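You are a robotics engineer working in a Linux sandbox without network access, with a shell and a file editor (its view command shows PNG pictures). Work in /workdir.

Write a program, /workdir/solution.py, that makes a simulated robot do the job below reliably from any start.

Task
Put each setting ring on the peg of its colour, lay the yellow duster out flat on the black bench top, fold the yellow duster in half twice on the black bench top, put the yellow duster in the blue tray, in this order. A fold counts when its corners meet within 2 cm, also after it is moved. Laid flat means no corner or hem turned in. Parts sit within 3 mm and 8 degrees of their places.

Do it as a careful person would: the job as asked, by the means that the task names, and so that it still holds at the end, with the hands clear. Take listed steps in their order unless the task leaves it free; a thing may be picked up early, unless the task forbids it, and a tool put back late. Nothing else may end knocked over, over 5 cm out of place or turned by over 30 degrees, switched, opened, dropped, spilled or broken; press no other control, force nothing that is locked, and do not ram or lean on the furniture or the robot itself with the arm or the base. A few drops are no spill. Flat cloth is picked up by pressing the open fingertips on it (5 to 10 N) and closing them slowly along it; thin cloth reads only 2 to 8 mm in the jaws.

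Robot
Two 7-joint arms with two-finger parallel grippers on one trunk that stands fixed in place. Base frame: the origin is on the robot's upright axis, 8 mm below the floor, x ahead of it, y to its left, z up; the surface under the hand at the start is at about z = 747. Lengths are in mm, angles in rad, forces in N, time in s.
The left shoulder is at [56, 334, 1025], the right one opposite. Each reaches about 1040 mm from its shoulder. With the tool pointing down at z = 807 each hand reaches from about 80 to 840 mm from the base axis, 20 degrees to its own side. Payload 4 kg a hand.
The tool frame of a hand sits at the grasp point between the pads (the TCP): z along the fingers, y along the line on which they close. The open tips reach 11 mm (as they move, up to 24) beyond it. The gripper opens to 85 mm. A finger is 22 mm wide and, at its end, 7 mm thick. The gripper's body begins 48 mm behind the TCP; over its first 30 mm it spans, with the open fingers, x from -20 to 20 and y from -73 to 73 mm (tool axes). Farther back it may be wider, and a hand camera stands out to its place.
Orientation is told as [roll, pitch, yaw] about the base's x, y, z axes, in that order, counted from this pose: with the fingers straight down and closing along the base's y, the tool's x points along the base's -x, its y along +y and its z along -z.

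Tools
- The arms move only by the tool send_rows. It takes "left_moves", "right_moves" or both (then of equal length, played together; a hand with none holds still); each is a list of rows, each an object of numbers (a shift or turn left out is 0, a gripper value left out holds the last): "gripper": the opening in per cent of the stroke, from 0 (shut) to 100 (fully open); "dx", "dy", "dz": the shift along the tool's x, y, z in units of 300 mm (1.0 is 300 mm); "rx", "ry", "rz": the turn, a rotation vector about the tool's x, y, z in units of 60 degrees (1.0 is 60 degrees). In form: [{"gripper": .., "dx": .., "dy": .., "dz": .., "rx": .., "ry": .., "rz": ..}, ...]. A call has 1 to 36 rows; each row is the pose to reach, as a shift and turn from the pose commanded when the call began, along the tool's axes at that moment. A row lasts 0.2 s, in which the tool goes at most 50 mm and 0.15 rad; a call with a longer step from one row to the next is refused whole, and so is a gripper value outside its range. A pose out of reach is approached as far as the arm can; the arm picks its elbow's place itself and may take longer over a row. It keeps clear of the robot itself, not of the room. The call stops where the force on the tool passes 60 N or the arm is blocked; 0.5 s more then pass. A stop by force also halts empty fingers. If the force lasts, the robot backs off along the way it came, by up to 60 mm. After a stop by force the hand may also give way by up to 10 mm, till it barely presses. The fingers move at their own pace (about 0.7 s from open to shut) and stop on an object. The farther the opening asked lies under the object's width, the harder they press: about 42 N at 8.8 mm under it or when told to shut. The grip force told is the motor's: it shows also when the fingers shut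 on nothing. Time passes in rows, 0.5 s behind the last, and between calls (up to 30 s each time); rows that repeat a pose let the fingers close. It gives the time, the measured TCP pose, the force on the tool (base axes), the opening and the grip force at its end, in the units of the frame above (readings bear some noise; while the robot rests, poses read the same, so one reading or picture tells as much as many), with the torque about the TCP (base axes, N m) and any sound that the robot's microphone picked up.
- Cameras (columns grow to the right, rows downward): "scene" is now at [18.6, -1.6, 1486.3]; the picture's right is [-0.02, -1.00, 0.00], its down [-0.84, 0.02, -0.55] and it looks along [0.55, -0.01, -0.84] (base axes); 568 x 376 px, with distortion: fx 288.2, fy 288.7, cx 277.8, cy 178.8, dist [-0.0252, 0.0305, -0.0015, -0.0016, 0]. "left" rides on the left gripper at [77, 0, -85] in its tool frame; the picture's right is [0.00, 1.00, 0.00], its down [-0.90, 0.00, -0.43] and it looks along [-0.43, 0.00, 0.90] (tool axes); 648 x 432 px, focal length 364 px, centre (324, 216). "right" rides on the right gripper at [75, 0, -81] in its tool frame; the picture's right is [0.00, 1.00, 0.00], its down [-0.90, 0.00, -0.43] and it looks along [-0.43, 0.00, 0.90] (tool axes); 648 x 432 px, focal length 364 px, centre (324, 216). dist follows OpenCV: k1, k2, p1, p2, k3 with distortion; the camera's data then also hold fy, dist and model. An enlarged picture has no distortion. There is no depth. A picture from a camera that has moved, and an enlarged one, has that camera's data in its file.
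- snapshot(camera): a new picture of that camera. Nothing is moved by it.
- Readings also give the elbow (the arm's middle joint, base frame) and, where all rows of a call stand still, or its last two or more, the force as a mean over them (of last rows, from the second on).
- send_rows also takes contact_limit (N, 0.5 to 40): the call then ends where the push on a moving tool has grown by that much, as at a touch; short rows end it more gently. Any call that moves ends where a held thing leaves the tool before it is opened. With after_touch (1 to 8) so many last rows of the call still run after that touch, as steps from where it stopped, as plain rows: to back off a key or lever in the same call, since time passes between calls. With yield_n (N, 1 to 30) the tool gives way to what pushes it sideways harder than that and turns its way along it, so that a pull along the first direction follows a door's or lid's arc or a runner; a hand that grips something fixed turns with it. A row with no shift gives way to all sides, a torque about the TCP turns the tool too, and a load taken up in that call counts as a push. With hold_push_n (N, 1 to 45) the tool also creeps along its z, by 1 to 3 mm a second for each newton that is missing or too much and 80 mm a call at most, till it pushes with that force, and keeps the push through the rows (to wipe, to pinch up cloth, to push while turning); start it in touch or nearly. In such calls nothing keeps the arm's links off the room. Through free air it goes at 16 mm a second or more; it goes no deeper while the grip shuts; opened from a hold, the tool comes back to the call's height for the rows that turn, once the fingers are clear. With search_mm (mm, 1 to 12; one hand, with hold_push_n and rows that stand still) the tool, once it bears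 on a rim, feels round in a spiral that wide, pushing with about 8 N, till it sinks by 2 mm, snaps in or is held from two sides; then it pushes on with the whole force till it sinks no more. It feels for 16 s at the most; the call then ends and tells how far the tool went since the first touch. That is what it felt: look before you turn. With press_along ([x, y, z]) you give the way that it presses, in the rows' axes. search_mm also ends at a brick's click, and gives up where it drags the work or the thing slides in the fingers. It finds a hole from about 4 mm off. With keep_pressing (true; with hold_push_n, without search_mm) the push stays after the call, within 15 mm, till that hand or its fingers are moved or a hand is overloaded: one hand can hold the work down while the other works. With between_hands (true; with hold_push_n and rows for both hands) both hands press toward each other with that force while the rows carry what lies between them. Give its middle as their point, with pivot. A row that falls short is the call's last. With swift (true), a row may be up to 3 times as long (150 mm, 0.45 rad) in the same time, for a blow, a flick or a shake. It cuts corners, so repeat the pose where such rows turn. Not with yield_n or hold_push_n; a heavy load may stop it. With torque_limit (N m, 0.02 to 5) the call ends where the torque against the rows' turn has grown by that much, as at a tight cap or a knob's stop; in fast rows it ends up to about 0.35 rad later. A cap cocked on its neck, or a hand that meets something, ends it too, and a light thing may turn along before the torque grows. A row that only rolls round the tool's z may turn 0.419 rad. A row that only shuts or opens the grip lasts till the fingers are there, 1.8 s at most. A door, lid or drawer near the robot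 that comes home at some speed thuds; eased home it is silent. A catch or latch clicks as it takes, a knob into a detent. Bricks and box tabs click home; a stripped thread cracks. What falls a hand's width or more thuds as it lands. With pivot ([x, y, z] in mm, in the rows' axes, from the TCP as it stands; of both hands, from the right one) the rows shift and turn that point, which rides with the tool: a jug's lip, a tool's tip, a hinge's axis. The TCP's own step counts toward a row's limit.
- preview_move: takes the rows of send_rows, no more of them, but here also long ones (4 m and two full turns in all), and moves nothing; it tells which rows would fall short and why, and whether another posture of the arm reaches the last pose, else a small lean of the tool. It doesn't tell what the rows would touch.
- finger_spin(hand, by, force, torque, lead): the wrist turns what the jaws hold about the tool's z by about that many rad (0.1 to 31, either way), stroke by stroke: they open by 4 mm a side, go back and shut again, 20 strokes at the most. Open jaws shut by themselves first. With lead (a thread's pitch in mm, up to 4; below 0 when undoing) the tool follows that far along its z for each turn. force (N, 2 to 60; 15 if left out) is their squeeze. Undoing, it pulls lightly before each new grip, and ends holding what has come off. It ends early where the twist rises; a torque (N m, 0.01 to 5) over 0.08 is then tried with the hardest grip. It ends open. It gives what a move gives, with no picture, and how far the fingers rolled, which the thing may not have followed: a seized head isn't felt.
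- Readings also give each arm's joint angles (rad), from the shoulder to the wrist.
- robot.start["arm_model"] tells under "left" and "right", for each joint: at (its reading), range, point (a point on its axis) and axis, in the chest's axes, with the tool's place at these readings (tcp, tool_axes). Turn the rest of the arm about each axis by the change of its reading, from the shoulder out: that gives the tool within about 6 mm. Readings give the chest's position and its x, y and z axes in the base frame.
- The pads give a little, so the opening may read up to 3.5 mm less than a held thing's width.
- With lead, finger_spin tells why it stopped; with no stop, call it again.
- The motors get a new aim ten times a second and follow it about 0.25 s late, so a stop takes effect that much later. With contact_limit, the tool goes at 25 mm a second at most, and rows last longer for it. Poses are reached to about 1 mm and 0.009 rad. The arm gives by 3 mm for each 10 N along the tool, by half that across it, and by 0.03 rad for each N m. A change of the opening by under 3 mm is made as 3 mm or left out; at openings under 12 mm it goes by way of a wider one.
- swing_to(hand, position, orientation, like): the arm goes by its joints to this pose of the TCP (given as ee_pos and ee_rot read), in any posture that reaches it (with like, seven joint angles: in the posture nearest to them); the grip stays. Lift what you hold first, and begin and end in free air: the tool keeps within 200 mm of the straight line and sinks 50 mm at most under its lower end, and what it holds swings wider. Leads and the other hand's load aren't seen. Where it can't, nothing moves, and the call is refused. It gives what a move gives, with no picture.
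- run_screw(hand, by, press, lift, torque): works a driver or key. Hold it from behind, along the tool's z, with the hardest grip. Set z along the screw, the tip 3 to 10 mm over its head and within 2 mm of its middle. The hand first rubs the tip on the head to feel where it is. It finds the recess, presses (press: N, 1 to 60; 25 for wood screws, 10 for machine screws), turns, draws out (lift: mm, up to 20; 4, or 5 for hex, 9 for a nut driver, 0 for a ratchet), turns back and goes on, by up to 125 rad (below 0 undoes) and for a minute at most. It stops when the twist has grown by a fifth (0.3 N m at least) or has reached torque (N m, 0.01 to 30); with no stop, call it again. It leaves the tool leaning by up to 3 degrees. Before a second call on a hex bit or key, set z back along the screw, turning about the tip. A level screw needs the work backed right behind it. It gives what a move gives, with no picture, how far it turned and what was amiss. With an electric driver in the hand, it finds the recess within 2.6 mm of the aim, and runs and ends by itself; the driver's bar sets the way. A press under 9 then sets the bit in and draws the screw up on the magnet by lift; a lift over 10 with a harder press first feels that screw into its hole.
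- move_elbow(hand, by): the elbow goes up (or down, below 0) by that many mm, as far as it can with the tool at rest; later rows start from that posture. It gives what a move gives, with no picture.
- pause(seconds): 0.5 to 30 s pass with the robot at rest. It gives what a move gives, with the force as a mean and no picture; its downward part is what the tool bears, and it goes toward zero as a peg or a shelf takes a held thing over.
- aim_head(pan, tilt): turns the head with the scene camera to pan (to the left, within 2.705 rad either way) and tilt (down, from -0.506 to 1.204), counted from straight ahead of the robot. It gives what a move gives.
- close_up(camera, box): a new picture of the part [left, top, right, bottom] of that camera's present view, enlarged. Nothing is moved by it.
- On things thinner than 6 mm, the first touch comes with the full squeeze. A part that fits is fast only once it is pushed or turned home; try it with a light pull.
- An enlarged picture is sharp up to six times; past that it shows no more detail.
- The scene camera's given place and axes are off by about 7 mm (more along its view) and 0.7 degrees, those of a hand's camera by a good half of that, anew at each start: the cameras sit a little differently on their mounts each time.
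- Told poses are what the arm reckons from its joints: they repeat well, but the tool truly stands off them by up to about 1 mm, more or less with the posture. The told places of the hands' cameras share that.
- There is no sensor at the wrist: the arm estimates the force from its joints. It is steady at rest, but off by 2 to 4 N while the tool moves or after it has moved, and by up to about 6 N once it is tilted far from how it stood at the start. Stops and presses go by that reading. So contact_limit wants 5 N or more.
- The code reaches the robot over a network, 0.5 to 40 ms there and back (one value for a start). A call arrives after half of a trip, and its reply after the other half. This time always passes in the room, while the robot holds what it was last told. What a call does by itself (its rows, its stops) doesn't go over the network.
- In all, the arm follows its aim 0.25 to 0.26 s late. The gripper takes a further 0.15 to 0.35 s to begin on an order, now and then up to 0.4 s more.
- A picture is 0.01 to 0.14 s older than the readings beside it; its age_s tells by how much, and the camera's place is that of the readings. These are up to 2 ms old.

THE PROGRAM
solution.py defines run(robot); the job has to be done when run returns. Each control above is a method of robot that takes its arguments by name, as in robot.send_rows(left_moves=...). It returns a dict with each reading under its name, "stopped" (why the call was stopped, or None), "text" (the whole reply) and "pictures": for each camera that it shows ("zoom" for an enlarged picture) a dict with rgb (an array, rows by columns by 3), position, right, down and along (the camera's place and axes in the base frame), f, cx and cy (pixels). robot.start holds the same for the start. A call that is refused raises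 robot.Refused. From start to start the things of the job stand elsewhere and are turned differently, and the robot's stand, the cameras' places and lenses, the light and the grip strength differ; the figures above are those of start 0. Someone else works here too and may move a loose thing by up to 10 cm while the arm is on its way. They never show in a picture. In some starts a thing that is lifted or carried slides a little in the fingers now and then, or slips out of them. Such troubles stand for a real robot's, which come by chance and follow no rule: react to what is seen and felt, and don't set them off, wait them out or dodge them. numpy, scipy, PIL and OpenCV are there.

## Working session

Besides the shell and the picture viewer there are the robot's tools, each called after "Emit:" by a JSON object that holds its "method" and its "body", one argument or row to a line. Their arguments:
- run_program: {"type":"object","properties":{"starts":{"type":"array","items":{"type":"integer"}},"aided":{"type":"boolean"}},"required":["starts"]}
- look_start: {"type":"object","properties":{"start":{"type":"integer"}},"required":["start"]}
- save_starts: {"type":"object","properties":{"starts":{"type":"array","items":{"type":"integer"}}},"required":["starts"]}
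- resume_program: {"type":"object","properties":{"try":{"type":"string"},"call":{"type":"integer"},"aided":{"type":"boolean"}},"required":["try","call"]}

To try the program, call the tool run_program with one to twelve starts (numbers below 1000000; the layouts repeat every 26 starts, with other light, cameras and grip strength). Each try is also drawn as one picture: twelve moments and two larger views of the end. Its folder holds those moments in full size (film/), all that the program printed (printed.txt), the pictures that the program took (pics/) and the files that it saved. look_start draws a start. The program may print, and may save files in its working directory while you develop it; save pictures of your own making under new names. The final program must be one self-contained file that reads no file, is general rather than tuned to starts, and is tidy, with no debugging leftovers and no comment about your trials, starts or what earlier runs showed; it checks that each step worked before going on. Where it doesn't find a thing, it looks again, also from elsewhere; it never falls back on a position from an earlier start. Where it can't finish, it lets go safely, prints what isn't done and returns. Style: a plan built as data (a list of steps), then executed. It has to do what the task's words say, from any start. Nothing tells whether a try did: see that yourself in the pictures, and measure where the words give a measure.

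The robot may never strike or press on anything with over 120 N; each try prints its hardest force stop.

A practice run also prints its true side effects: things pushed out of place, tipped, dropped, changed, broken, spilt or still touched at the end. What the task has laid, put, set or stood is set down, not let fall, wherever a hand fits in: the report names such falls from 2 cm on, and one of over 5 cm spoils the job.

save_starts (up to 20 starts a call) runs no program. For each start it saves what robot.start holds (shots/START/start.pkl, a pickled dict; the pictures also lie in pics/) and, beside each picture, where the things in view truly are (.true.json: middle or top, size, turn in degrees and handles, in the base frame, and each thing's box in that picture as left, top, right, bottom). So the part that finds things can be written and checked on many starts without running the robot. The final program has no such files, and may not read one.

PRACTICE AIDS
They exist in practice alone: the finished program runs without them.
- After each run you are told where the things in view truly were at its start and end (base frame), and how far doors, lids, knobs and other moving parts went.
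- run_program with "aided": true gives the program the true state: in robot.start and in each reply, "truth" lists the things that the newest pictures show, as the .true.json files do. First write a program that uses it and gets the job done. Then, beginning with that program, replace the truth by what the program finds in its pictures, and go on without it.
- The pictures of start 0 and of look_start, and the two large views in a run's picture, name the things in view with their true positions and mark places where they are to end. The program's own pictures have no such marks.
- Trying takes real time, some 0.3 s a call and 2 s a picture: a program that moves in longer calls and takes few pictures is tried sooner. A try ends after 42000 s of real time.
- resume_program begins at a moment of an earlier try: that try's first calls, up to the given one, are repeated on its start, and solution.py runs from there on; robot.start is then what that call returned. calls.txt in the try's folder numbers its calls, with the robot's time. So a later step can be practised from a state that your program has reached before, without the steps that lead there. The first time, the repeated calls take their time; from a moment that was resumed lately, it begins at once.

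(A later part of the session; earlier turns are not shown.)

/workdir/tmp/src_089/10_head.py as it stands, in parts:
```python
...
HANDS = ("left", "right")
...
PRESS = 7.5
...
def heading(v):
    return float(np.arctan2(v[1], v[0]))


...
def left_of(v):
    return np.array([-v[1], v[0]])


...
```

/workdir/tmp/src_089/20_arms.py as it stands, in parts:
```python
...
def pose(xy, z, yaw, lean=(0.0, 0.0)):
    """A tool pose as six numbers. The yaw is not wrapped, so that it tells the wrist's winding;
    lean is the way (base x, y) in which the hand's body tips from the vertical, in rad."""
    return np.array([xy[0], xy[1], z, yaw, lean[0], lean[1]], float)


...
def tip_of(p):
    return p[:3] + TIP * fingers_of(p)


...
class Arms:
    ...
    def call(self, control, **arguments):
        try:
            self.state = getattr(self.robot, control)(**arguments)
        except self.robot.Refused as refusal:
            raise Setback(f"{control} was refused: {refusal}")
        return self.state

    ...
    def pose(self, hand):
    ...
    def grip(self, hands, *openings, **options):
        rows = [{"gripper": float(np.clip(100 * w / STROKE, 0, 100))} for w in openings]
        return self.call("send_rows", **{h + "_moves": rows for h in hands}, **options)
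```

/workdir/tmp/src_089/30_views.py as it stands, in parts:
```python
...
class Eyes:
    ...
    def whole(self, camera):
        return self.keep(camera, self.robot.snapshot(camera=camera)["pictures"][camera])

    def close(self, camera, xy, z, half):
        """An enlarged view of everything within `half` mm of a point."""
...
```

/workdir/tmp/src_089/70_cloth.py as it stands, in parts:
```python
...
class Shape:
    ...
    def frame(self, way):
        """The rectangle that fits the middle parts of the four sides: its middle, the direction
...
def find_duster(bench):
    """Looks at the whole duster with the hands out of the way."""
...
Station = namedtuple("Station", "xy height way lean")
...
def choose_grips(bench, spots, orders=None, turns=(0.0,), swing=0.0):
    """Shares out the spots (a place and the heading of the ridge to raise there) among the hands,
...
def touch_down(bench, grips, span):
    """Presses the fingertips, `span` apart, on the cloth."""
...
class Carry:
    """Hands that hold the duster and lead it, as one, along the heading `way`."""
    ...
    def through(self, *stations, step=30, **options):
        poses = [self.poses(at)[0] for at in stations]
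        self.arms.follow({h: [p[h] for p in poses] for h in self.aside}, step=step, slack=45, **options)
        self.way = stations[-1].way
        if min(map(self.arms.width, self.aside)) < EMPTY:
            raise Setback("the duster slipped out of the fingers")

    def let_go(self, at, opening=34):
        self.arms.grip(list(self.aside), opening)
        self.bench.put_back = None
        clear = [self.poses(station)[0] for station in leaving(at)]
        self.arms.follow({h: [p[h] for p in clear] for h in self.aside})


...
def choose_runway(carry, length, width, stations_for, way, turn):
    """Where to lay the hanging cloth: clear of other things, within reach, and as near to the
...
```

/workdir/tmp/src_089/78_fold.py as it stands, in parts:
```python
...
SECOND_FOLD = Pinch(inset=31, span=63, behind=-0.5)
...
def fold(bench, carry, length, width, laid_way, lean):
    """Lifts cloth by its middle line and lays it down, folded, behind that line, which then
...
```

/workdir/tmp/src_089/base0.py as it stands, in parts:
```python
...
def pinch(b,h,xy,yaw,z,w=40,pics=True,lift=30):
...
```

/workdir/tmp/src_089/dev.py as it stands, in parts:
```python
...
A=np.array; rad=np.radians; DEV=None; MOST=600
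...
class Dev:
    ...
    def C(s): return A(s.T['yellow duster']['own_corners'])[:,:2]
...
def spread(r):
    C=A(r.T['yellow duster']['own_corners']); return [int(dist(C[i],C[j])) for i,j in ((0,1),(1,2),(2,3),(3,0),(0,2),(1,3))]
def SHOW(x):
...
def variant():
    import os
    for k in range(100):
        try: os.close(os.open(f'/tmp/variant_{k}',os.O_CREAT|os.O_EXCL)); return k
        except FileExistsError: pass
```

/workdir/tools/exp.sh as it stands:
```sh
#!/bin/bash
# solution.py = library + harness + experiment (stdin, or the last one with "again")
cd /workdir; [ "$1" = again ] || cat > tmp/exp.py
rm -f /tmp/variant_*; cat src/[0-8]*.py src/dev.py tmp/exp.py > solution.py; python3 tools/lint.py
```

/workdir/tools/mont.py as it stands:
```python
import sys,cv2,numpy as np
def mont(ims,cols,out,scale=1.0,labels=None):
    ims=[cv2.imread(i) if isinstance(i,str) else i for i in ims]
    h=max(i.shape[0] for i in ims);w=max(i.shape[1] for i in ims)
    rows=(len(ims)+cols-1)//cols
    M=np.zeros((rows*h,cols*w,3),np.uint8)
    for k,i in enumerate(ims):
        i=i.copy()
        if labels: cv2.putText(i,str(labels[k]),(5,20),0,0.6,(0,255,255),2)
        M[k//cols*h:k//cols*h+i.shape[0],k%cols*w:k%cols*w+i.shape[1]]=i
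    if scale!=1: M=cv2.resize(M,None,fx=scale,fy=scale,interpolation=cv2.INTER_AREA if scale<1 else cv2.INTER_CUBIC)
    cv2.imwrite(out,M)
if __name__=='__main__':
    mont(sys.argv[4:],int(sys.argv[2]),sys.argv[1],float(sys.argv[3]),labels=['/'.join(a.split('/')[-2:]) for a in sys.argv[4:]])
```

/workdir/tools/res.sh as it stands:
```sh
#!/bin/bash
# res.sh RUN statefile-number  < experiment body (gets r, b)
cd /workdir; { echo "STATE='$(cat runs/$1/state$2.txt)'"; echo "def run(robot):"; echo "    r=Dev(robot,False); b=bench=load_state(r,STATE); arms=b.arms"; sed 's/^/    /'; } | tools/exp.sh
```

```bash
cd /workdir; for s in 86 93 80 78; do echo == $s; awk '/STEP fold the duster in half again/{p=1} /STEP (lay|put)/{p=0} p' runs/089_start$s/log.txt | grep -v "snapshot\|close_up\|swing\|strayed\|TRUE" | cut -c1-200 | head -36; done
```

```text
== 86
#237 STEP fold the duster in half again
#239   rect [182.3 357.1 175.3 356. ] misfit 3.78 blunt 12.09 wavy 6.84 area 1.03
#239   frame [ 448.9 -130.9] [999.9  16.7] 359.78 182.67 358.25
#239   grips ('left', [445.9, -70.6], [271.,   0.,  -0.]) ('right', [ 447.9, -191.2], [91., -0.,  0.]) 12.67
>> 240 send_ 16 3s t418.3 | l [448.8, -69.0, 817.4] y-89 F[1.7, 1.8, -0.8] w63.2 e76 j-2.2 | r [447.3, -190.9, 819.1] y91 F[1.3, 0.5, -3.7] w63.2 e-286 j-2.1
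>> 241 send_ 10 2s t420.8 | l [445.5, -70.9, 771.4] y-89 F[1.7, -0.2, 0.8] w63.2 e61 j-2.2 | r [448.6, -191.5, 771.1] y91 F[0.6, -0.3, -1.8] w63.2 e-277 j-2.1
>> 243 send_ 3 4s t421.9 | l [445.8, -71.5, 765.8] y-89 F[1.33, 0.33, 1.68] w63.5 e60 j-2.2 | r [448.9, -191.6, 764.8] y91 F[-0.17, -1.06, 3.24] w64.4 e-275 j-2.1
>> 244 send_ 9 22s t426.2 | l [447.0, -73.1, 772.1] y-89 F[1.03, -0.15, 8.7] w3.5 e62 j-2.2 | r [449.9, -190.6, 771.2] y91 F[-1.55, 0.0, 8.78] w3.5 e-276 j-2.1
>> 245 send_ 3 16s t429.2 | l [447.1, -73.7, 773.4] y-89 F[0.81, 0.9, 3.28] w3.5 e62 j-2.2 | r [449.8, -190.2, 772.2] y91 F[-0.89, 0.16, -0.23] w3.5 e-276 j-2.1
#245   bite ('left', 3.5) ('right', 3.5) [3.5, 3.5]
#245   pinch [3.5, 3.5]
#245   runway [475.3  43.8] -5.26 -10.74
>> 246 send_ 32 43s t436.6 | l [489.7, 103.4, 775.7] y-95 F[-0.2, -0.9, 1.1] w3.5 e151 j-1.7 | r [480.4, -16.6, 775.5] y85 F[-1.5, 0.6, -0.4] w3.5 e-191 j-2.2
>> 247 send_ 1 6s t437.9 | l [489.3, 103.7, 775.5] y-95 F[-0.06, -0.34, 0.44] w34.5 e151 j-1.7 | r [479.4, -16.9, 774.9] y85 F[-1.21, -0.33, -1.27] w33.6 e-191 j-2.2
>> 248 send_ 4 3s t439.2 | l [517.7, 98.2, 881.8] y-96 F[1.0, -0.9, -0.8] w34.5 e166 j-1.7 | r [506.1, -16.8, 881.2] y84 F[-0.4, -0.4, -4.0] w33.6 e-199 j-2.2
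>> 249 send_ 15 2s t443.1 | l [330.3, 399.5, 1031.6] y180 F[1.8, -1.0, -1.2] w34.5 e336 j0.2 | r [329.2, -399.0, 1031.0] y180 F[-0.8, 0.2, -2.2] w33.6 e-323 j0.3
#251   meet 16.75 12.13
#251   rect [179.2 177.8 182.5 181.5] misfit 3.34 blunt 12.99 wavy 11.79 area 1.09
#251 SETBACK the corners of the second fold do not meet
#510 STEP fold the duster in half again
#512   rect [177.  356.  179.2 350. ] misfit 7.12 blunt 10.04 wavy 6.16 area 1.03
#512   frame [ 449.  -131.6] [1000.     9.3] 358.04 181.86 357.15
#512   grips ('left', [446.4, -71.7], [270.5,   0. ,  -0. ]) ('right', [ 447.5, -191.5], [90.5, -0. ,  0. ]) 11.86
>> 513 send_ 16 3s t1029.9 | l [446.1, -71.9, 818.7] y-90 F[2.1, 0.3, 2.0] w63.2 e69 j-2.1 | r [446.6, -190.1, 819.2] y91 F[0.2, 0.4, -2.1] w63.2 e-292 j-2.1
>> 514 send_ 11 2s t1032.6 | l [446.6, -71.9, 770.7] y-90 F[1.2, 0.4, -0.8] w63.2 e55 j-2.1 | r [447.1, -192.1, 771.1] y91 F[-1.2, 1.1, -2.3] w63.2 e-281 j-2.1
>> 516 send_ 3 4s t1033.8 | l [446.8, -72.1, 765.5] y-90 F[0.74, 1.06, 2.87] w64.1 e53 j-2.1 | r [448.4, -192.2, 764.7] y91 F[-1.47, 0.62, 3.64] w64.7 e-279 j-2.1
>> 517 send_ 9 49s t1042.5 | l [447.6, -73.3, 771.6] y-90 F[1.46, 1.19, 8.05] w4.1 e55 j-2.1 | r [449.7, -191.5, 771.4] y91 F[-0.71, 1.22, 8.13] w3.5 e-279 j-2.1
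>> 518 send_ 3 31s t1049.3 | l [447.5, -73.4, 771.8] y-90 F[0.36, 1.7, 2.88] w3.2 e55 j-2.1 | r [449.8, -191.5, 771.6] y91 F[0.27, 1.07, -0.7] w4.3 e-279 j-2.1
#518   bite ('left', 4.1) ('right', 3.5) [3.2, 4.3]
>> 519 send_ 3 28s t1055.6 | l [447.5, -73.3, 771.9] y-90 F[0.45, 1.43, 2.98] w4.1 e55 j-2.1 | r [449.9, -191.4, 771.6] y91 F[0.14, 1.38, 0.1] w4.3 e-279 j-2.1
#519   bite ('left', 3.2) ('right', 4.3) [4.1, 4.3]
>> 520 send_ 3 27s t1061.7 | l [447.6, -73.1, 772.1] y-90 F[0.37, 1.38, 1.57] w4.1 e55 j-2.1
#520   bite ('left', 4.1) [4.1, 4.3]
#520   pinch [4.1, 4.3]
#520   runway [475.   43.8] -5.26 -8.21
>> 521 send_ 32 36s t1069.1 | l [490.8, 103.5, 774.0] y-95 F[0.2, -0.6, -1.1] w4.1 e144 j-1.7 | r [479.4, -17.3, 773.3] y85 F[-1.5, 1.2, -3.0] w4.3 e-194 j-2.2
== 93
#323 STEP fold the duster in half again
#325   rect [181.  346.  180.1 357. ] misfit 16.27 blunt 19.11 wavy 16.34 area 1.0
#325   frame [ 508.9 -114.6] [1000.     4.4] 363.12 180.12 362.28
#325   grips ('left', [506.6, -55.6], [270.3,   0. ,  -0. ]) ('right', [ 507.1, -173.7], [90.3, -0. ,  0. ]) 10.12
>> 326 send_ 16 2s t603.7 | l [507.0, -55.1, 817.6] y-90 F[-1.5, 0.7, -0.8] w63.3 e96 j-2.2 | r [507.5, -174.3, 818.6] y90 F[0.8, 2.9, -0.5] w63.6 e-181 j-1.6
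>> 327 move_ 0 1s t604.8 | r [507.6, -174.1, 819.0] y90 F[0.4, 2.8, -0.7] w63.6 e-208 j-1.7 right hand out of reach, approached as far as the arm can: row 1
>> 328 send_ 10 2s t607.3 | l [505.8, -55.3, 771.0] y-90 F[-1.8, 0.5, 0.5] w63.3 e85 j-2.1 | r [506.7, -173.4, 771.7] y90 F[-0.2, 2.3, 1.0] w63.6 e-201 j-1.7
>> 330 send_ 3 4s t608.5 | l [507.0, -55.9, 766.0] y-90 F[-2.47, 0.85, 1.9] w63.9 e83 j-2.1 | r [506.9, -173.5, 765.7] y90 F[0.94, 1.53, 1.56] w63.6 e-200 j-1.7
>> 331 send_ 9 26s t613.5 | l [507.8, -57.8, 772.5] y-90 F[-1.99, -0.72, 8.46] w8.7 e84 j-2.1 | r [509.3, -172.8, 771.8] y90 F[0.68, 1.39, 8.22] w3.6 e-203 j-1.7
>> 332 send_ 3 36s t621.0 | l [507.6, -58.5, 773.8] y-90 F[-2.2, -0.21, 1.27] w3.9 e85 j-2.1 | r [508.8, -172.0, 772.6] y91 F[0.29, 1.69, -0.36] w4.5 e-202 j-1.7
#332   bite ('left', 8.7) ('right', 3.6) [3.9, 4.5]
>> 333 send_ 3 27s t627.3 | l [507.5, -58.3, 774.0] y-89 F[-2.3, 0.1, 0.9] w5.1 e85 j-2.1 | r [508.8, -172.0, 772.7] y91 F[0.32, 1.65, -0.44] w3.9 e-202 j-1.7
#333   bite ('left', 3.9) ('right', 4.5) [5.1, 3.9]
>> 334 send_ 3 28s t633.4 | l [507.4, -58.2, 774.2] y-89 F[-2.3, 0.1, 0.8] w4.5 e85 j-2.1 | r [508.6, -172.0, 772.8] y91 F[0.33, 1.63, -0.39] w3.9 e-202 j-1.7
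#334   bite ('left', 5.1) ('right', 3.9) [4.5, 3.9]
#334   pinch [4.5, 3.9]
#334   runway [516.4  55.6] -3.66 -9.93
>> 335 send_ 32 42s t641.7 | l [531.0, 114.0, 775.4] y-94 F[-4.3, 0.4, 2.1] w4.5 e176 j-1.7 | r [523.0, -3.5, 774.6] y86 F[-0.7, 1.9, -1.3] w3.9 e-131 j-2.0
>> 336 send_ 1 9s t643.4 | l [530.8, 114.1, 775.9] y-94 F[-4.24, 2.02, 0.95] w33.9 e176 j-1.7 | r [523.5, -3.2, 775.1] y86 F[0.2, 1.45, -0.39] w33.9 e-131 j-2.0
>> 337 send_ 4 3s t645.5 | l [555.6, 109.5, 878.5] y-93 F[-3.2, 3.2, -0.8] w33.9 e188 j-1.8 | r [546.3, -5.7, 883.0] y86 F[0.6, 1.1, -0.6] w33.9 e-157 j-2.0
>> 338 send_ 14 2s t648.9 | l [330.5, 400.2, 1031.2] y180 F[-0.9, -0.8, -0.3] w33.9 e333 j0.2 | r [330.8, -399.8, 1031.6] y-180 F[0.7, 1.7, 0.0] w33.9 e-334 j0.2
#340   meet 10.76 13.77
#340   rect [177.6 172.7 176.4 180.9] misfit 8.4 blunt 15.47 wavy 14.16 area 1.02
#513 STEP fold the duster in half again
#515   rect [177.2 344.  177.1 358. ] misfit 16.49 blunt 13.42 wavy 8.39 area 1.01
#515   frame [ 511.4 -115.2] [999.9 -13.9] 359.26 180.95 360.49
#515   grips ('left', [510.2, -55.7], [269.2,  -0. ,  -0. ]) ('right', [ 508.5, -174.7], [89.2,  0. ,  0. ]) 10.95
>> 516 send_ 16 2s t1032.9 | l [511.6, -55.7, 818.1] y-91 F[-3.5, 0.3, -0.5] w63.3 e105 j-2.2 | r [508.4, -174.8, 820.3] y89 F[-0.3, 1.4, -1.1] w63.3 e-165 j-1.5
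>> 517 move_ 0 1s t1033.9 | r [508.7, -174.7, 820.5] y89 F[0.4, 0.9, -0.5] w63.3 e-182 j-1.6 right hand out of reach, approached as far as the arm can: row 1
>> 518 send_ 11 2s t1036.6 | l [509.5, -55.1, 771.2] y-91 F[-3.4, -0.1, 0.5] w63.3 e93 j-2.2 | r [508.5, -174.3, 771.7] y89 F[1.0, 1.9, -1.2] w63.3 e-173 j-1.6
>> 520 send_ 3 3s t1037.8 | l [510.2, -55.8, 766.2] y-91 F[-3.09, 0.64, 2.41] w63.6 e92 j-2.2 | r [508.9, -174.3, 765.3] y89 F[0.32, 1.07, 3.01] w63.9 e-173 j-1.5
>> 521 send_ 9 44s t1046.5 | l [510.7, -57.0, 772.4] y-91 F[-3.28, 0.14, 8.0] w3.9 e93 j-2.2 | r [509.5, -174.0, 771.8] y89 F[-1.02, 1.67, 8.04] w3.6 e-174 j-1.5
>> 522 send_ 3 32s t1053.2 | l [511.0, -57.5, 772.9] y-91 F[-2.61, -0.35, 1.47] w3.6 e93 j-2.2 | r [509.8, -173.7, 772.0] y89 F[-0.56, 0.81, 1.39] w3.9 e-174 j-1.5
#522   bite ('left', 3.9) ('right', 3.6) [3.6, 3.9]
#522   pinch [3.6, 3.9]
#522   runway [516.   55.6] -3.66 -8.78
== 80
#327 STEP fold the duster in half again
#329   rect [181.  352.3 181.1 351.3] misfit 8.43 blunt 10.02 wavy 8.0 area 1.03
#329   frame [456.4  58.4] [993.5 114.1] 361.85 182.71 359.72
#329   grips ('left', [447.5, 118.4], [276.6,   0. ,  -0. ]) ('right', [461.3,  -1.5], [96.6, -0. ,  0. ]) 12.71
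>> 330 send_ 15 2s t634.6 | l [447.2, 117.7, 811.4] y-84 F[-0.3, -0.1, -0.3] w63.2 e183 j-2.0 | r [462.0, -1.3, 812.1] y97 F[2.1, 1.6, 0.0] w63.2 e-125 j-2.0
>> 331 send_ 11 2s t637.4 | l [447.9, 118.5, 763.5] y-83 F[-0.6, 0.4, 0.7] w63.2 e170 j-2.0 | r [461.0, -1.3, 763.0] y97 F[2.4, 1.5, 1.3] w63.2 e-109 j-2.0
>> 333 send_ 3 3s t638.5 | l [447.8, 118.3, 757.8] y-83 F[-1.04, 0.51, 3.3] w63.6 e168 j-1.9 | r [461.0, -1.2, 758.1] y97 F[2.56, 1.5, 1.36] w63.2 e-107 j-2.0
>> 334 send_ 9 50s t646.8 | l [449.0, 116.9, 764.1] y-83 F[0.17, 0.28, 8.05] w4.4 e169 j-2.0 | r [461.7, 0.3, 763.6] y97 F[2.27, -0.2, 7.78] w4.0 e-110 j-2.0
>> 335 send_ 3 47s t654.1 | l [448.9, 116.1, 765.0] y-83 F[0.67, 0.21, -0.41] w3.6 e169 j-2.0 | r [461.6, 0.7, 764.4] y97 F[2.15, -0.8, 0.1] w4.8 e-110 j-2.0
#335   bite ('left', 4.4) ('right', 4.0) [3.6, 4.8]
>> 336 send_ 3 37s t660.4 | l [448.9, 116.1, 764.9] y-83 F[0.65, -0.48, 0.01] w4.8 e169 j-2.0 | r [461.6, 0.7, 764.2] y97 F[1.5, -0.6, 0.84] w4.0 e-110 j-2.0
#336   bite ('left', 3.6) ('right', 4.8) [4.8, 4.0]
>> 337 send_ 3 39s t666.7 | l [449.0, 116.0, 765.1] y-83 F[0.61, -0.34, -0.31] w4.4 e169 j-2.0 | r [461.7, 0.8, 764.4] y97 F[1.68, -0.58, 0.59] w4.0 e-110 j-2.0
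#337   bite ('left', 4.8) ('right', 4.0) [4.4, 4.0]
#337   pinch [4.4, 4.0]
#337   runway [483.7  75.4] 4.57 -10.28
>> 338 send_ 31 41s t674.0 | l [489.7, 136.2, 766.8] y-85 F[-2.3, -1.6, 1.8] w5.2 e186 j-1.7 | r [499.1, 16.0, 766.6] y95 F[0.8, -0.2, 2.9] w4.4 e-109 j-1.9
>> 339 send_ 1 7s t675.4 | l [489.0, 136.1, 767.3] y-85 F[-2.44, -1.73, 1.97] w34.4 e187 j-1.7 | r [499.0, 17.2, 766.9] y95 F[1.38, -0.93, 3.09] w34.8 e-108 j-1.9
>> 340 send_ 4 4s t676.7 | l [515.7, 135.9, 873.2] y-85 F[-0.4, -0.6, -0.3] w34.4 e200 j-1.8 | r [522.0, 17.4, 874.4] y94 F[1.7, 1.4, 0.3] w34.4 e-136 j-1.9
>> 341 send_ 15 2s t680.2 | l [331.3, 401.0, 1029.7] y180 F[0.2, -0.3, -1.2] w34.4 e334 j0.3 | r [329.8, -400.2, 1028.8] y180 F[2.1, -1.0, 1.0] w34.4 e-335 j0.3
#343   meet 21.26 17.86
#343   rect [165.2 176.3 176.1 197.9] misfit 18.08 blunt 16.81 wavy 12.84 area 1.09
#343 SETBACK the corners of the second fold do not meet
== 78
#183 STEP fold the duster in half again
#185   rect [180. 354. 179. 352.] misfit 7.23 blunt 12.5 wavy 11.68 area 1.02
#185   frame [425.   58.7] [1000.    -6.5] 362.52 180.64 359.24
#185   grips ('left', [423.4, 118. ], [269.6,  -0. ,  -0. ]) ('right', [422.6,  -0.6], [89.6,  0. ,  0. ]) 10.64
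>> 186 send_ 15 2s t347.8 | l [424.4, 116.7, 812.9] y-90 F[0.9, -1.0, -1.9] w63.2 e192 j-1.9 | r [422.4, -0.5, 812.3] y90 F[1.0, -2.2, -1.3] w63.2 e-113 j-2.1
>> 187 send_ 11 2s t350.5 | l [423.4, 118.5, 764.4] y-90 F[0.9, 0.0, -1.6] w63.2 e177 j-1.9 | r [422.3, -0.7, 764.7] y90 F[-0.5, -0.8, -3.2] w63.2 e-96 j-2.0
>> 189 send_ 3 7s t352.3 | l [424.6, 118.0, 758.5] y-90 F[-0.14, 1.91, 6.88] w65.2 e175 j-1.9 | r [423.7, 0.7, 758.8] y90 F[-0.87, -1.47, 6.05] w62.8 e-95 j-2.0
>> 190 send_ 9 25s t356.9 | l [425.1, 116.4, 765.3] y-91 F[-0.13, 0.23, 8.74] w4.4 e176 j-1.9 | r [423.0, 1.8, 764.8] y90 F[0.51, -0.1, 8.79] w4.0 e-97 j-2.0
>> 191 send_ 3 41s t364.0 | l [425.0, 116.1, 766.5] y-91 F[0.6, 0.77, -1.47] w5.2 e176 j-1.9 | r [422.5, 1.9, 765.7] y90 F[0.39, 0.06, -1.09] w4.8 e-97 j-2.0
#191   bite ('left', 4.4) ('right', 4.0) [5.2, 4.8]
>> 192 send_ 3 10s t365.9 | l [425.1, 116.1, 766.3] y-90 F[0.88, 1.01, -1.06] w4.4 e176 j-1.9 | r [422.5, 2.0, 765.6] y90 F[0.17, 0.34, -0.72] w3.6 e-97 j-2.0
#192   bite ('left', 5.2) ('right', 4.8) [4.4, 3.6]
>> 193 send_ 3 38s t372.2 | l [425.3, 116.1, 766.3] y-90 F[0.62, 1.4, -1.52] w5.2 e176 j-1.9 | r [422.7, 2.1, 765.6] y90 F[-0.03, 0.56, -0.75] w3.6 e-97 j-2.0
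#193   bite ('left', 4.4) ('right', 3.6) [5.2, 3.6]
#193   pinch [5.2, 3.6]
#193   runway [515.7  54.1] 3.43 -15.99
>> 194 send_ 33 49s t380.6 | l [522.4, 113.2, 768.8] y-87 F[1.4, -1.9, 1.3] w4.8 e182 j-1.8 | r [528.5, -6.2, 769.8] y92 F[-0.5, 0.9, -0.1] w3.6 e-124 j-1.8
>> 195 send_ 1 9s t382.3 | l [522.4, 113.3, 769.2] y-87 F[1.12, -1.07, -1.27] w33.6 e182 j-1.8 | r [528.4, -6.2, 768.9] y92 F[-1.03, 0.34, -0.28] w33.2 e-124 j-1.8
>> 196 send_ 4 3s t383.8 | l [548.5, 113.5, 872.6] y-87 F[0.3, -0.5, -3.5] w33.6 e196 j-1.9 | r [552.2, -3.0, 875.9] y93 F[-1.3, 0.7, -1.4] w33.6 e-141 j-1.9
>> 197 send_ 15 2s t387.4 | l [331.0, 401.8, 1029.1] y180 F[0.8, 0.3, -1.5] w33.6 e333 j0.3 | r [328.7, -398.6, 1031.0] y180 F[0.2, -0.6, -2.0] w33.6 e-336 j0.2
#199   meet 12.57 13.29
#199   rect [167.3 174.1 177.8 178.7] misfit 12.3 blunt 21.14 wavy 11.7 area 1.03
```

```bash
cd /workdir; for r in 079 080 081 082 083 084 085 086 087; do echo == $r; ls runs/${r}_start66/ | grep png | tr '\n' ' '; echo; cat runs/${r}_start66/printed.txt | head -8 | cut -c1-200; grep "pinch\|bite" runs/${r}_start66/log.txt | cut -c1-120; done
```

```text
== 079
film.png v005.png w012.png w023.png w034.png 
63 9 7.5
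-2 [3.5, 6.6] [-28. -27.  21.  27.]
75 [3.8, 3.8] [-26. -22.   0.   0.]
-80 [5.2, 4.9] [ 0.  0. 40. 35.]
== 080
film.png w005.png w006.png w009.png w012.png w015.png w018.png w019.png 
pinched [[594, 142, 5], [591, 139, 3], [291, 132, 6], [308, 148, 3]]
30 [[587, 141, 5], [584, 138, 3], [290, 132, 6], [307, 148, 3]]
60 [[567, 142, 5], [564, 139, 3], [307, 127, 6], [323, 143, 3]]
120 [[505, 145, 3], [502, 141, 2], [372, 122, 6], [389, 137, 2]]
190 [[455, 137, 45], [447, 131, 42], [437, 104, 15], [442, 130, 44]]
== 081
film.png v005.png v007.png v022.png v036.png w014.png w015.png w028.png w029.png w042.png w043.png 
40 9 7.5 3
-3 [2.4, 3.5] [ 16. -19. -16.  13.]
80 [3.1, 3.5] [ -3. -12. -14.   0.]
-85 [2.1, 2.1] [19.  2.  1. 11.]
== 082
film.png v005.png v007.png v023.png v038.png w015.png w016.png w030.png w031.png w045.png w046.png 
40 3.2 7.5 8
-3 [5.2, 2.1] [ 15. -19. -17.  15.]
80 [2.1, 6.6] [ -3. -13. -16.   0.]
-85 [5.2, 4.5] [18.  0.  0. 11.]
== 083
film.png v005.png v007.png v023.png v038.png w015.png w016.png w030.png w031.png w045.png w046.png 
30 9 7.5 8
-3 [2.4, 2.4] [ 11. -14. -18.  13.]
80 [2.4, 2.4] [ -3. -13. -15.   0.]
-85 [3.5, 2.1] [16.  2.  0. 20.]
== 084
film.png v005.png v007.png v023.png v038.png w015.png w016.png w030.png w031.png w045.png w046.png 
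54 9 7.5 8
-3 [2.4, 2.8] [ 24. -46. -22.  25.]
80 [2.4, 2.8] [  1. -22. -28.  -2.]
-85 [2.4, 10.8] [34.  2.  0. 18.]
== 085
film.png v005.png v019.png v033.png v047.png v060.png 
40 3.2 13
-3 [[2.4, 2.1]] [ 15. -20. -15.  14.] [2.4, 2.1]
65 [[2.4, 3.5], [2.4, 2.1]] [ -3. -11. -13.   0.] [2.4, 2.1]
-70 [[3.5, 2.4], [2.4, 2.4]] [31. -3.  0. 12.] [2.4, 2.4]
120 [[2.4, 2.8]] [-6. -6. -7.  0.] [2.4, 2.8]
-120 [[2.4, 2.4]] [ 6.  0. -1. 13.] [2.4, 2.4]
== 086
film.png v005.png v020.png v034.png v047.png v061.png 
40 40 13
-3 [[3.8, 2.8], [2.1, 2.8]] [ 15. -20. -15.   8.] [2.1, 2.4]
65 [[2.1, 5.2], [2.1, 2.1]] [ -3. -12. -13.   0.] [2.1, 2.1]
-70 [[2.1, 2.1]] [29. -3.  0. 11.] [2.1, 2.1]
120 [[3.8, 2.8], [2.1, 2.8]] [-7. -9. -3.  1.] [2.1, 2.4]
-120 [[2.4, 2.1]] [11.  1. -1. 12.] [2.4, 2.1]
== 087
film.png v005.png v019.png v032.png v045.png v058.png 
34 11 13
-3 [[2.8, 2.4]] [ 13. -18. -15.  14.] [2.1, 2.4]
65 [[2.4, 2.8]] [ -2. -11. -26.   0.] [2.4, 2.4]
-70 [[2.1, 2.4]] [18.  1.  1. 14.] [2.1, 2.4]
120 [[2.1, 2.8]] [-8. -5. -2.  0.] [2.1, 2.8]
-120 [[1.8, 2.4]] [24.  1.  0.  4.] [1.8, 2.4]
```

```bash
cd /workdir; export PYTHONPATH=$PYTHONPATH:tools; python3 tools/mont.py tmp/a.png 4 0.8 runs/080_start66/w0*.png runs/079_start66/w012.png; cat tmp/exp.py | head -30; grep "^>>" runs/080_start66/log.txt | cut -c1-200 | head -30
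```

```text
def run(robot):
    r=Dev(robot,False); b=Bench(r); execute(b,STEPS)
    if r.T: print(spread(r))
>> 1 snapshot {'camera': 'scene'}
>> 2 snapshot {'camera': 'left'}
>> 3 snapshot {'camera': 'right'}
>> 4 snapshot {'camera': 'scene'}
>> 5 close_up {'camera': 'left', 'box': [70, 66, 589, 411]}
>> 6 close_up {'camera': 'scene', 'box': [181, 154, 344, 262]}
>> 7 send_ 1 5s t341.4 | l [445.0, 116.2, 799.2] y-90 F[0.0, -2.1, 0.3] w3.8 e187 j-1.9 | r [443.3, -2.3, 797.0] y90 F[-0.3, 0.2, 0.2] w3.1 e-114 j-2.1
>> 8 snapshot {'camera': 'scene'}
>> 9 close_up {'camera': 'scene', 'box': [199, 161, 326, 245]}
>> 10 send_ 2 5s t342.4 | l [446.2, 116.3, 832.9] y-90 F[-0.5, 0.0, -0.6] w3.8 e197 j-1.9 | r [445.1, -0.5, 833.7] y90 F[0.3, -0.3, -1.4] w3.1 e-125 j-2.1
>> 11 snapshot {'camera': 'scene'}
>> 12 close_up {'camera': 'scene', 'box': [199, 159, 326, 243]}
>> 13 send_ 3 6s t343.6 | l [446.0, 116.5, 893.2] y-90 F[-0.5, 0.9, -0.5] w3.8 e217 j-1.9 | r [444.0, -0.4, 892.2] y90 F[0.3, 0.1, -0.8] w3.1 e-145 j-2.1
>> 14 snapshot {'camera': 'scene'}
>> 15 close_up {'camera': 'scene', 'box': [197, 154, 327, 240]}
>> 16 send_ 3 7s t344.9 | l [445.8, 115.6, 963.1] y-90 F[-0.2, 0.0, 0.2] w3.8 e234 j-2.0 | r [445.2, -0.9, 964.2] y90 F[-0.7, 0.5, 0.6] w3.1 e-165 j-2.1
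>> 17 snapshot {'camera': 'scene'}
>> 18 close_up {'camera': 'scene', 'box': [195, 147, 328, 235]}
>> 19 close_up {'camera': 'left', 'box': [87, 62, 573, 387]}
```

View /workdir/tmp/a.png

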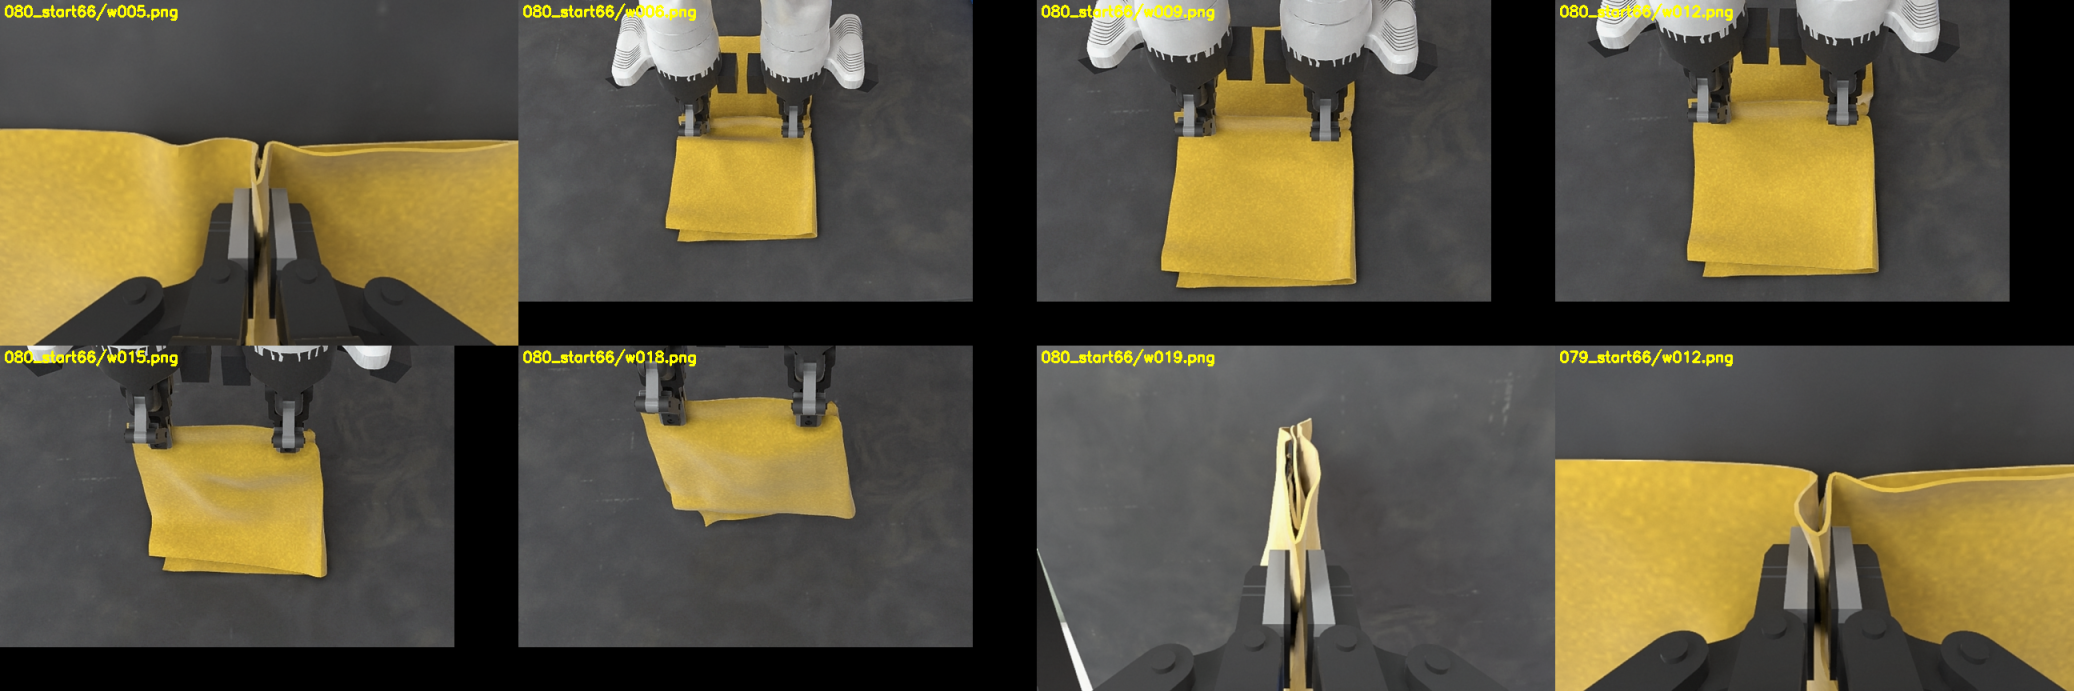

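```bash
cd /workdir; ls runs/089_start86/state*; sed -n 236,246p runs/089_start86/calls.txt | cut -c1-150; tools/res.sh 089_start86 237 <<'X'
def rep(tag):
    b.eyes.whole('scene'); C=A(r.T['yellow duster']['own_corners']); C[:,2]-=b.z; print(tag,[arms.width(h) for h in HANDS],C.astype(int).tolist())
    SHOW(b.eyes.close('left',tip_of(arms.pose('left'))[:2]+[0,15],tip_of(arms.pose('left'))[2],45))
shape=find_duster(b)
middle, ahead, _, width = shape.frame(0); pinch=SECOND_FOLD
middle = middle - [2.5, 0] - pinch.behind * ahead
aside = (width / 2 - pinch.inset) * left_of(ahead)
grips = choose_grips(b, [(middle + side * aside, heading(aside)) for side in (1, -1)])
touch_down(b,grips,63); rep('down')
arms.grip(grips, *np.arange(63, 12, -9), 0, 0, 0, hold_push_n=PRESS); rep('pinched')
carry=Carry(b,grips,heading(ahead))
for h in (30,60,120,190):
    carry.through(Station(carry.start,h,carry.way,0)); rep(h)
arms.call('pause',seconds=3); rep('pause')
side=b.duster_side/2
stations = choose_runway(carry, side, side, partial(runway, b, side, side / 2 - 22, 0.5), heading(b.front[1]), 0.6)
for at in stations:
    carry.through(at); rep('st')
carry.let_go(stations[-1]); find_duster(b); print(spread(r))
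X
```

```text
runs/089_start86/state139.txt
runs/089_start86/state223.txt
runs/089_start86/state237.txt
runs/089_start86/state251.txt
runs/089_start86/state495.txt
runs/089_start86/state510.txt
runs/089_start86/state526.txt
236 413.3 s snapshot
237 413.4 s close_up
238 413.5 s snapshot
239 413.5 s close_up
240 418.3 s send_rows
241 420.8 s send_rows
242 420.8 s close_up
243 421.9 s send_rows
244 426.2 s send_rows
245 429.2 s send_rows
246 436.6 s send_rows
```

Emit:
{"method": "resume_program", "body": {
  "try": "089_start86",
  "call": 237,
  "aided": true
}}

```text
start 86: the program ran to its end; ended at 453 s after 46 calls; force stops 0; side effects: none; picture: runs/090_start86/film.png
truly, at the start (base frame, mm): wooden peg stand middle [624.0, 130.0, 764.0], turned -124.0 degrees; white-banded setting ring middle [511.0, 290.0, 752.0], turned -84.0 degrees; blue-banded setting ring middle [461.0, 189.0, 752.0], turned 108.0 degrees; green-banded setting ring middle [716.0, 340.0, 752.0], turned -166.0 degrees; red-banded setting ring middle [413.0, 70.0, 752.0], turned -103.0 degrees; yellow duster middle [774.0, -171.0, 764.0], its own corners [[715.0, -105.0, 748.0], [644.0, -203.0, 746.0], [850.0, -207.0, 746.0], [871.0, -85.0, 746.0]], 28% lying open; black bench top top [651.0, -173.0, 745.0], turned -96.0 degrees; tray top [638.0, -469.0, 749.0], turned -127.0 degrees; blue tray middle [638.0, -469.0, 758.0], turned -127.0 degrees
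truly, at the end (base frame, mm): wooden peg stand middle [623.0, 130.0, 764.0], turned -124.0 degrees; white-banded setting ring middle [671.0, 200.0, 770.0], turned -57.0 degrees; blue-banded setting ring middle [642.0, 159.0, 770.0], turned -149.0 degrees; green-banded setting ring middle [612.0, 114.0, 770.0], turned -154.0 degrees; red-banded setting ring middle [578.0, 64.0, 770.0], turned -54.0 degrees; yellow duster middle [417.0, 51.0, 749.0], its own corners [[340.0, 144.0, 750.0], [337.0, 139.0, 749.0], [339.0, 143.0, 749.0], [344.0, 143.0, 747.0]], 26% lying open; black bench top top [651.0, -173.0, 745.0], turned -96.0 degrees; tray top [638.0, -469.0, 749.0], turned -127.0 degrees; brass thumb nut middle [486.0, 622.0, 753.0], turned -96.0 degrees; blue tray middle [638.0, -469.0, 758.0], turned -127.0 degrees; orange rubber stop middle [611.0, 559.0, 754.0], turned -96.0 degrees; blue push knob middle [488.0, 692.0, 758.0], turned -96.0 degrees
down [63.5, 64.4] [[269, -46, 2], [271, -50, 1], [627, -46, 1], [623, -44, 1]]
pinched [3.5, 4.1] [[300, -44, 2], [302, -48, 1], [596, -44, 1], [592, -42, 1]]
30 [3.5, 3.5] [[305, -44, 2], [308, -48, 1], [589, -42, 1], [585, -41, 1]]
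60 [3.5, 3.5] [[327, -43, 2], [329, -47, 1], [574, -45, 1], [569, -44, 1]]
120 [3.5, 3.5] [[388, -40, 2], [391, -44, 1], [502, -43, 1], [501, -41, 2]]
190 [3.5, 3.5] [[443, -42, 45], [445, -48, 43], [450, -45, 42], [468, -49, 45]]
pause [3.5, 3.5] [[445, -43, 45], [445, -48, 43], [452, -44, 42], [465, -48, 45]]
st [3.5, 3.5] [[196, 158, 58], [195, 153, 54], [209, 157, 50], [222, 149, 52]]
st [3.5, 3.5] [[188, 160, -27], [186, 155, -31], [192, 161, -36], [206, 153, -35]]
st [3.5, 3.5] [[312, 147, 5], [310, 142, 4], [312, 146, 4], [316, 146, 2]]
st [3.5, 3.5] [[340, 145, 5], [338, 139, 4], [340, 144, 4], [344, 143, 2]]
[5, 4, 5, 5, 1, 8]
```

```bash
cd /workdir; export PYTHONPATH=$PYTHONPATH:tools; python3 tools/mont.py tmp/a.png 4 0.7 runs/090_start86/w0*.png; tools/res.sh 089_start86 237 <<'X'
k=variant(); print('variant',k)
def rep(tag):
    b.eyes.whole('scene'); C=A(r.T['yellow duster']['own_corners']); C[:,2]-=b.z; print(tag,[arms.width(h) for h in HANDS],C.astype(int).tolist())
    SHOW(b.eyes.close('left',tip_of(arms.pose('left'))[:2]+[0,15],tip_of(arms.pose('left'))[2],45))
shape=find_duster(b)
middle, ahead, _, width = shape.frame(0); pinch=SECOND_FOLD
middle = middle - [2.5, 0] - pinch.behind * ahead
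aside = (width / 2 - pinch.inset) * left_of(ahead)
grips = choose_grips(b, [(middle + side * aside, heading(aside)) for side in (1, -1)])
touch_down(b,grips,63)
arms.grip(grips, *np.arange(63, 12, -9), 0, 0, 0, hold_push_n=PRESS); rep('pinched')
for i in range([1,3,0][k]):
    arms.grip(grips,13,0,0); rep('bite')
carry=Carry(b,grips,heading(ahead))
side=b.duster_side/2
if k<2:
    for h in (60,190):
        carry.through(Station(carry.start,h,carry.way,0)); rep(h)
    stations = choose_runway(carry, side, side, partial(runway, b, side, side / 2 - 22, 0.5), heading(b.front[1]), 0.6)
    carry.through(*stations); rep('st'); carry.let_go(stations[-1])
else: fold(b, carry, side, side, heading(b.front[1]), 0.5)
find_duster(b); print(spread(r))
X
```

```text
(no output)
```

View /workdir/tmp/a.png

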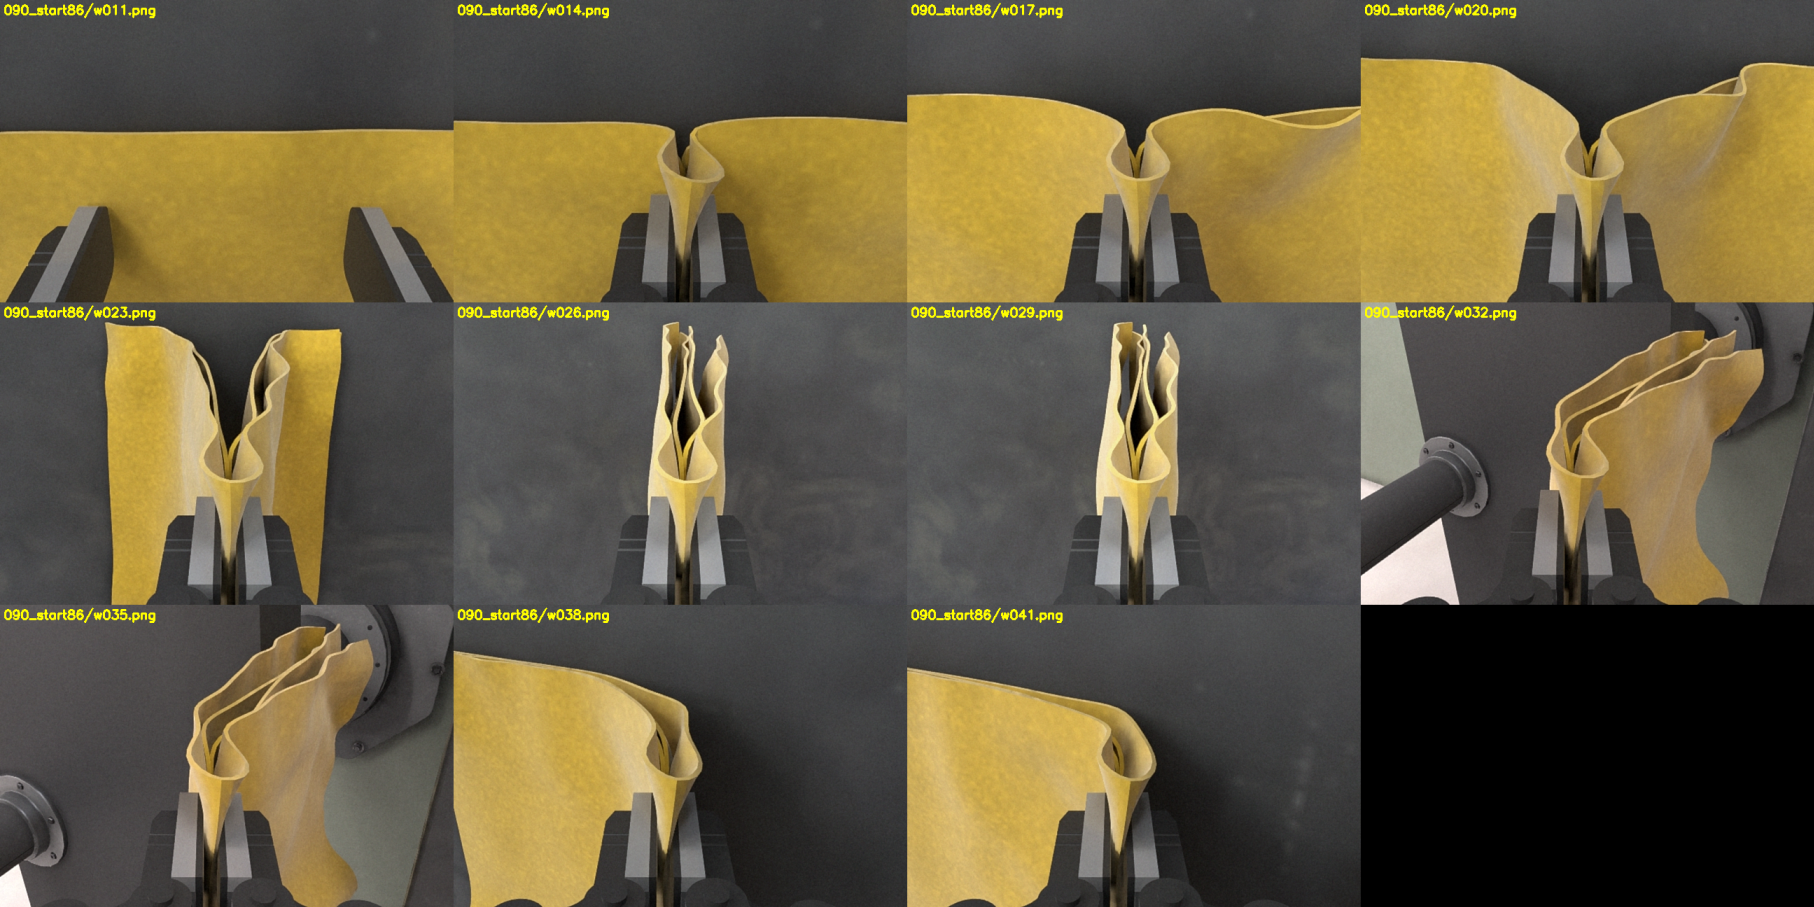

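Emit:
{"method": "resume_program", "body": {
  "try": "089_start86",
  "call": 237,
  "aided": true
}}

```text
start 86: the program ran to its end; ended at 449 s after 29 calls; force stops 0; side effects: none; picture: runs/091_start86/film.png
truly, at the start (base frame, mm): wooden peg stand middle [624.0, 130.0, 764.0], turned -124.0 degrees; white-banded setting ring middle [511.0, 290.0, 752.0], turned -84.0 degrees; blue-banded setting ring middle [461.0, 189.0, 752.0], turned 108.0 degrees; green-banded setting ring middle [716.0, 340.0, 752.0], turned -166.0 degrees; red-banded setting ring middle [413.0, 70.0, 752.0], turned -103.0 degrees; yellow duster middle [774.0, -171.0, 764.0], its own corners [[715.0, -105.0, 748.0], [644.0, -203.0, 746.0], [850.0, -207.0, 746.0], [871.0, -85.0, 746.0]], 28% lying open; black bench top top [651.0, -173.0, 745.0], turned -96.0 degrees; tray top [638.0, -469.0, 749.0], turned -127.0 degrees; blue tray middle [638.0, -469.0, 758.0], turned -127.0 degrees
truly, at the end (base frame, mm): wooden peg stand middle [623.0, 130.0, 764.0], turned -124.0 degrees; white-banded setting ring middle [671.0, 200.0, 770.0], turned -57.0 degrees; blue-banded setting ring middle [642.0, 159.0, 770.0], turned -149.0 degrees; green-banded setting ring middle [612.0, 114.0, 770.0], turned -154.0 degrees; red-banded setting ring middle [578.0, 64.0, 770.0], turned -54.0 degrees; yellow duster middle [417.0, 51.0, 749.0], its own corners [[337.0, 144.0, 751.0], [338.0, 141.0, 750.0], [340.0, 142.0, 749.0], [343.0, 143.0, 748.0]], 26% lying open; black bench top top [651.0, -173.0, 745.0], turned -96.0 degrees; tray top [638.0, -469.0, 749.0], turned -127.0 degrees; brass thumb nut middle [486.0, 622.0, 753.0], turned -96.0 degrees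; blue tray middle [638.0, -469.0, 758.0], turned -127.0 degrees; orange rubber stop middle [611.0, 559.0, 754.0], turned -96.0 degrees; blue push knob middle [488.0, 692.0, 758.0], turned -96.0 degrees
variant 0
pinched [3.5, 3.5] [[299, -46, 2], [301, -50, 1], [595, -41, 1], [590, -39, 1]]
bite [4.3, 3.5] [[297, -47, 2], [300, -51, 1], [595, -40, 1], [590, -39, 1]]
60 [4.3, 3.5] [[322, -41, 2], [324, -45, 1], [575, -47, 1], [572, -45, 1]]
190 [4.3, 3.5] [[438, -43, 46], [438, -47, 44], [449, -45, 40], [461, -46, 45]]
st [4.3, 3.5] [[336, 144, 6], [338, 141, 5], [339, 142, 4], [342, 143, 3]]
[3, 2, 3, 6, 4, 5]
```

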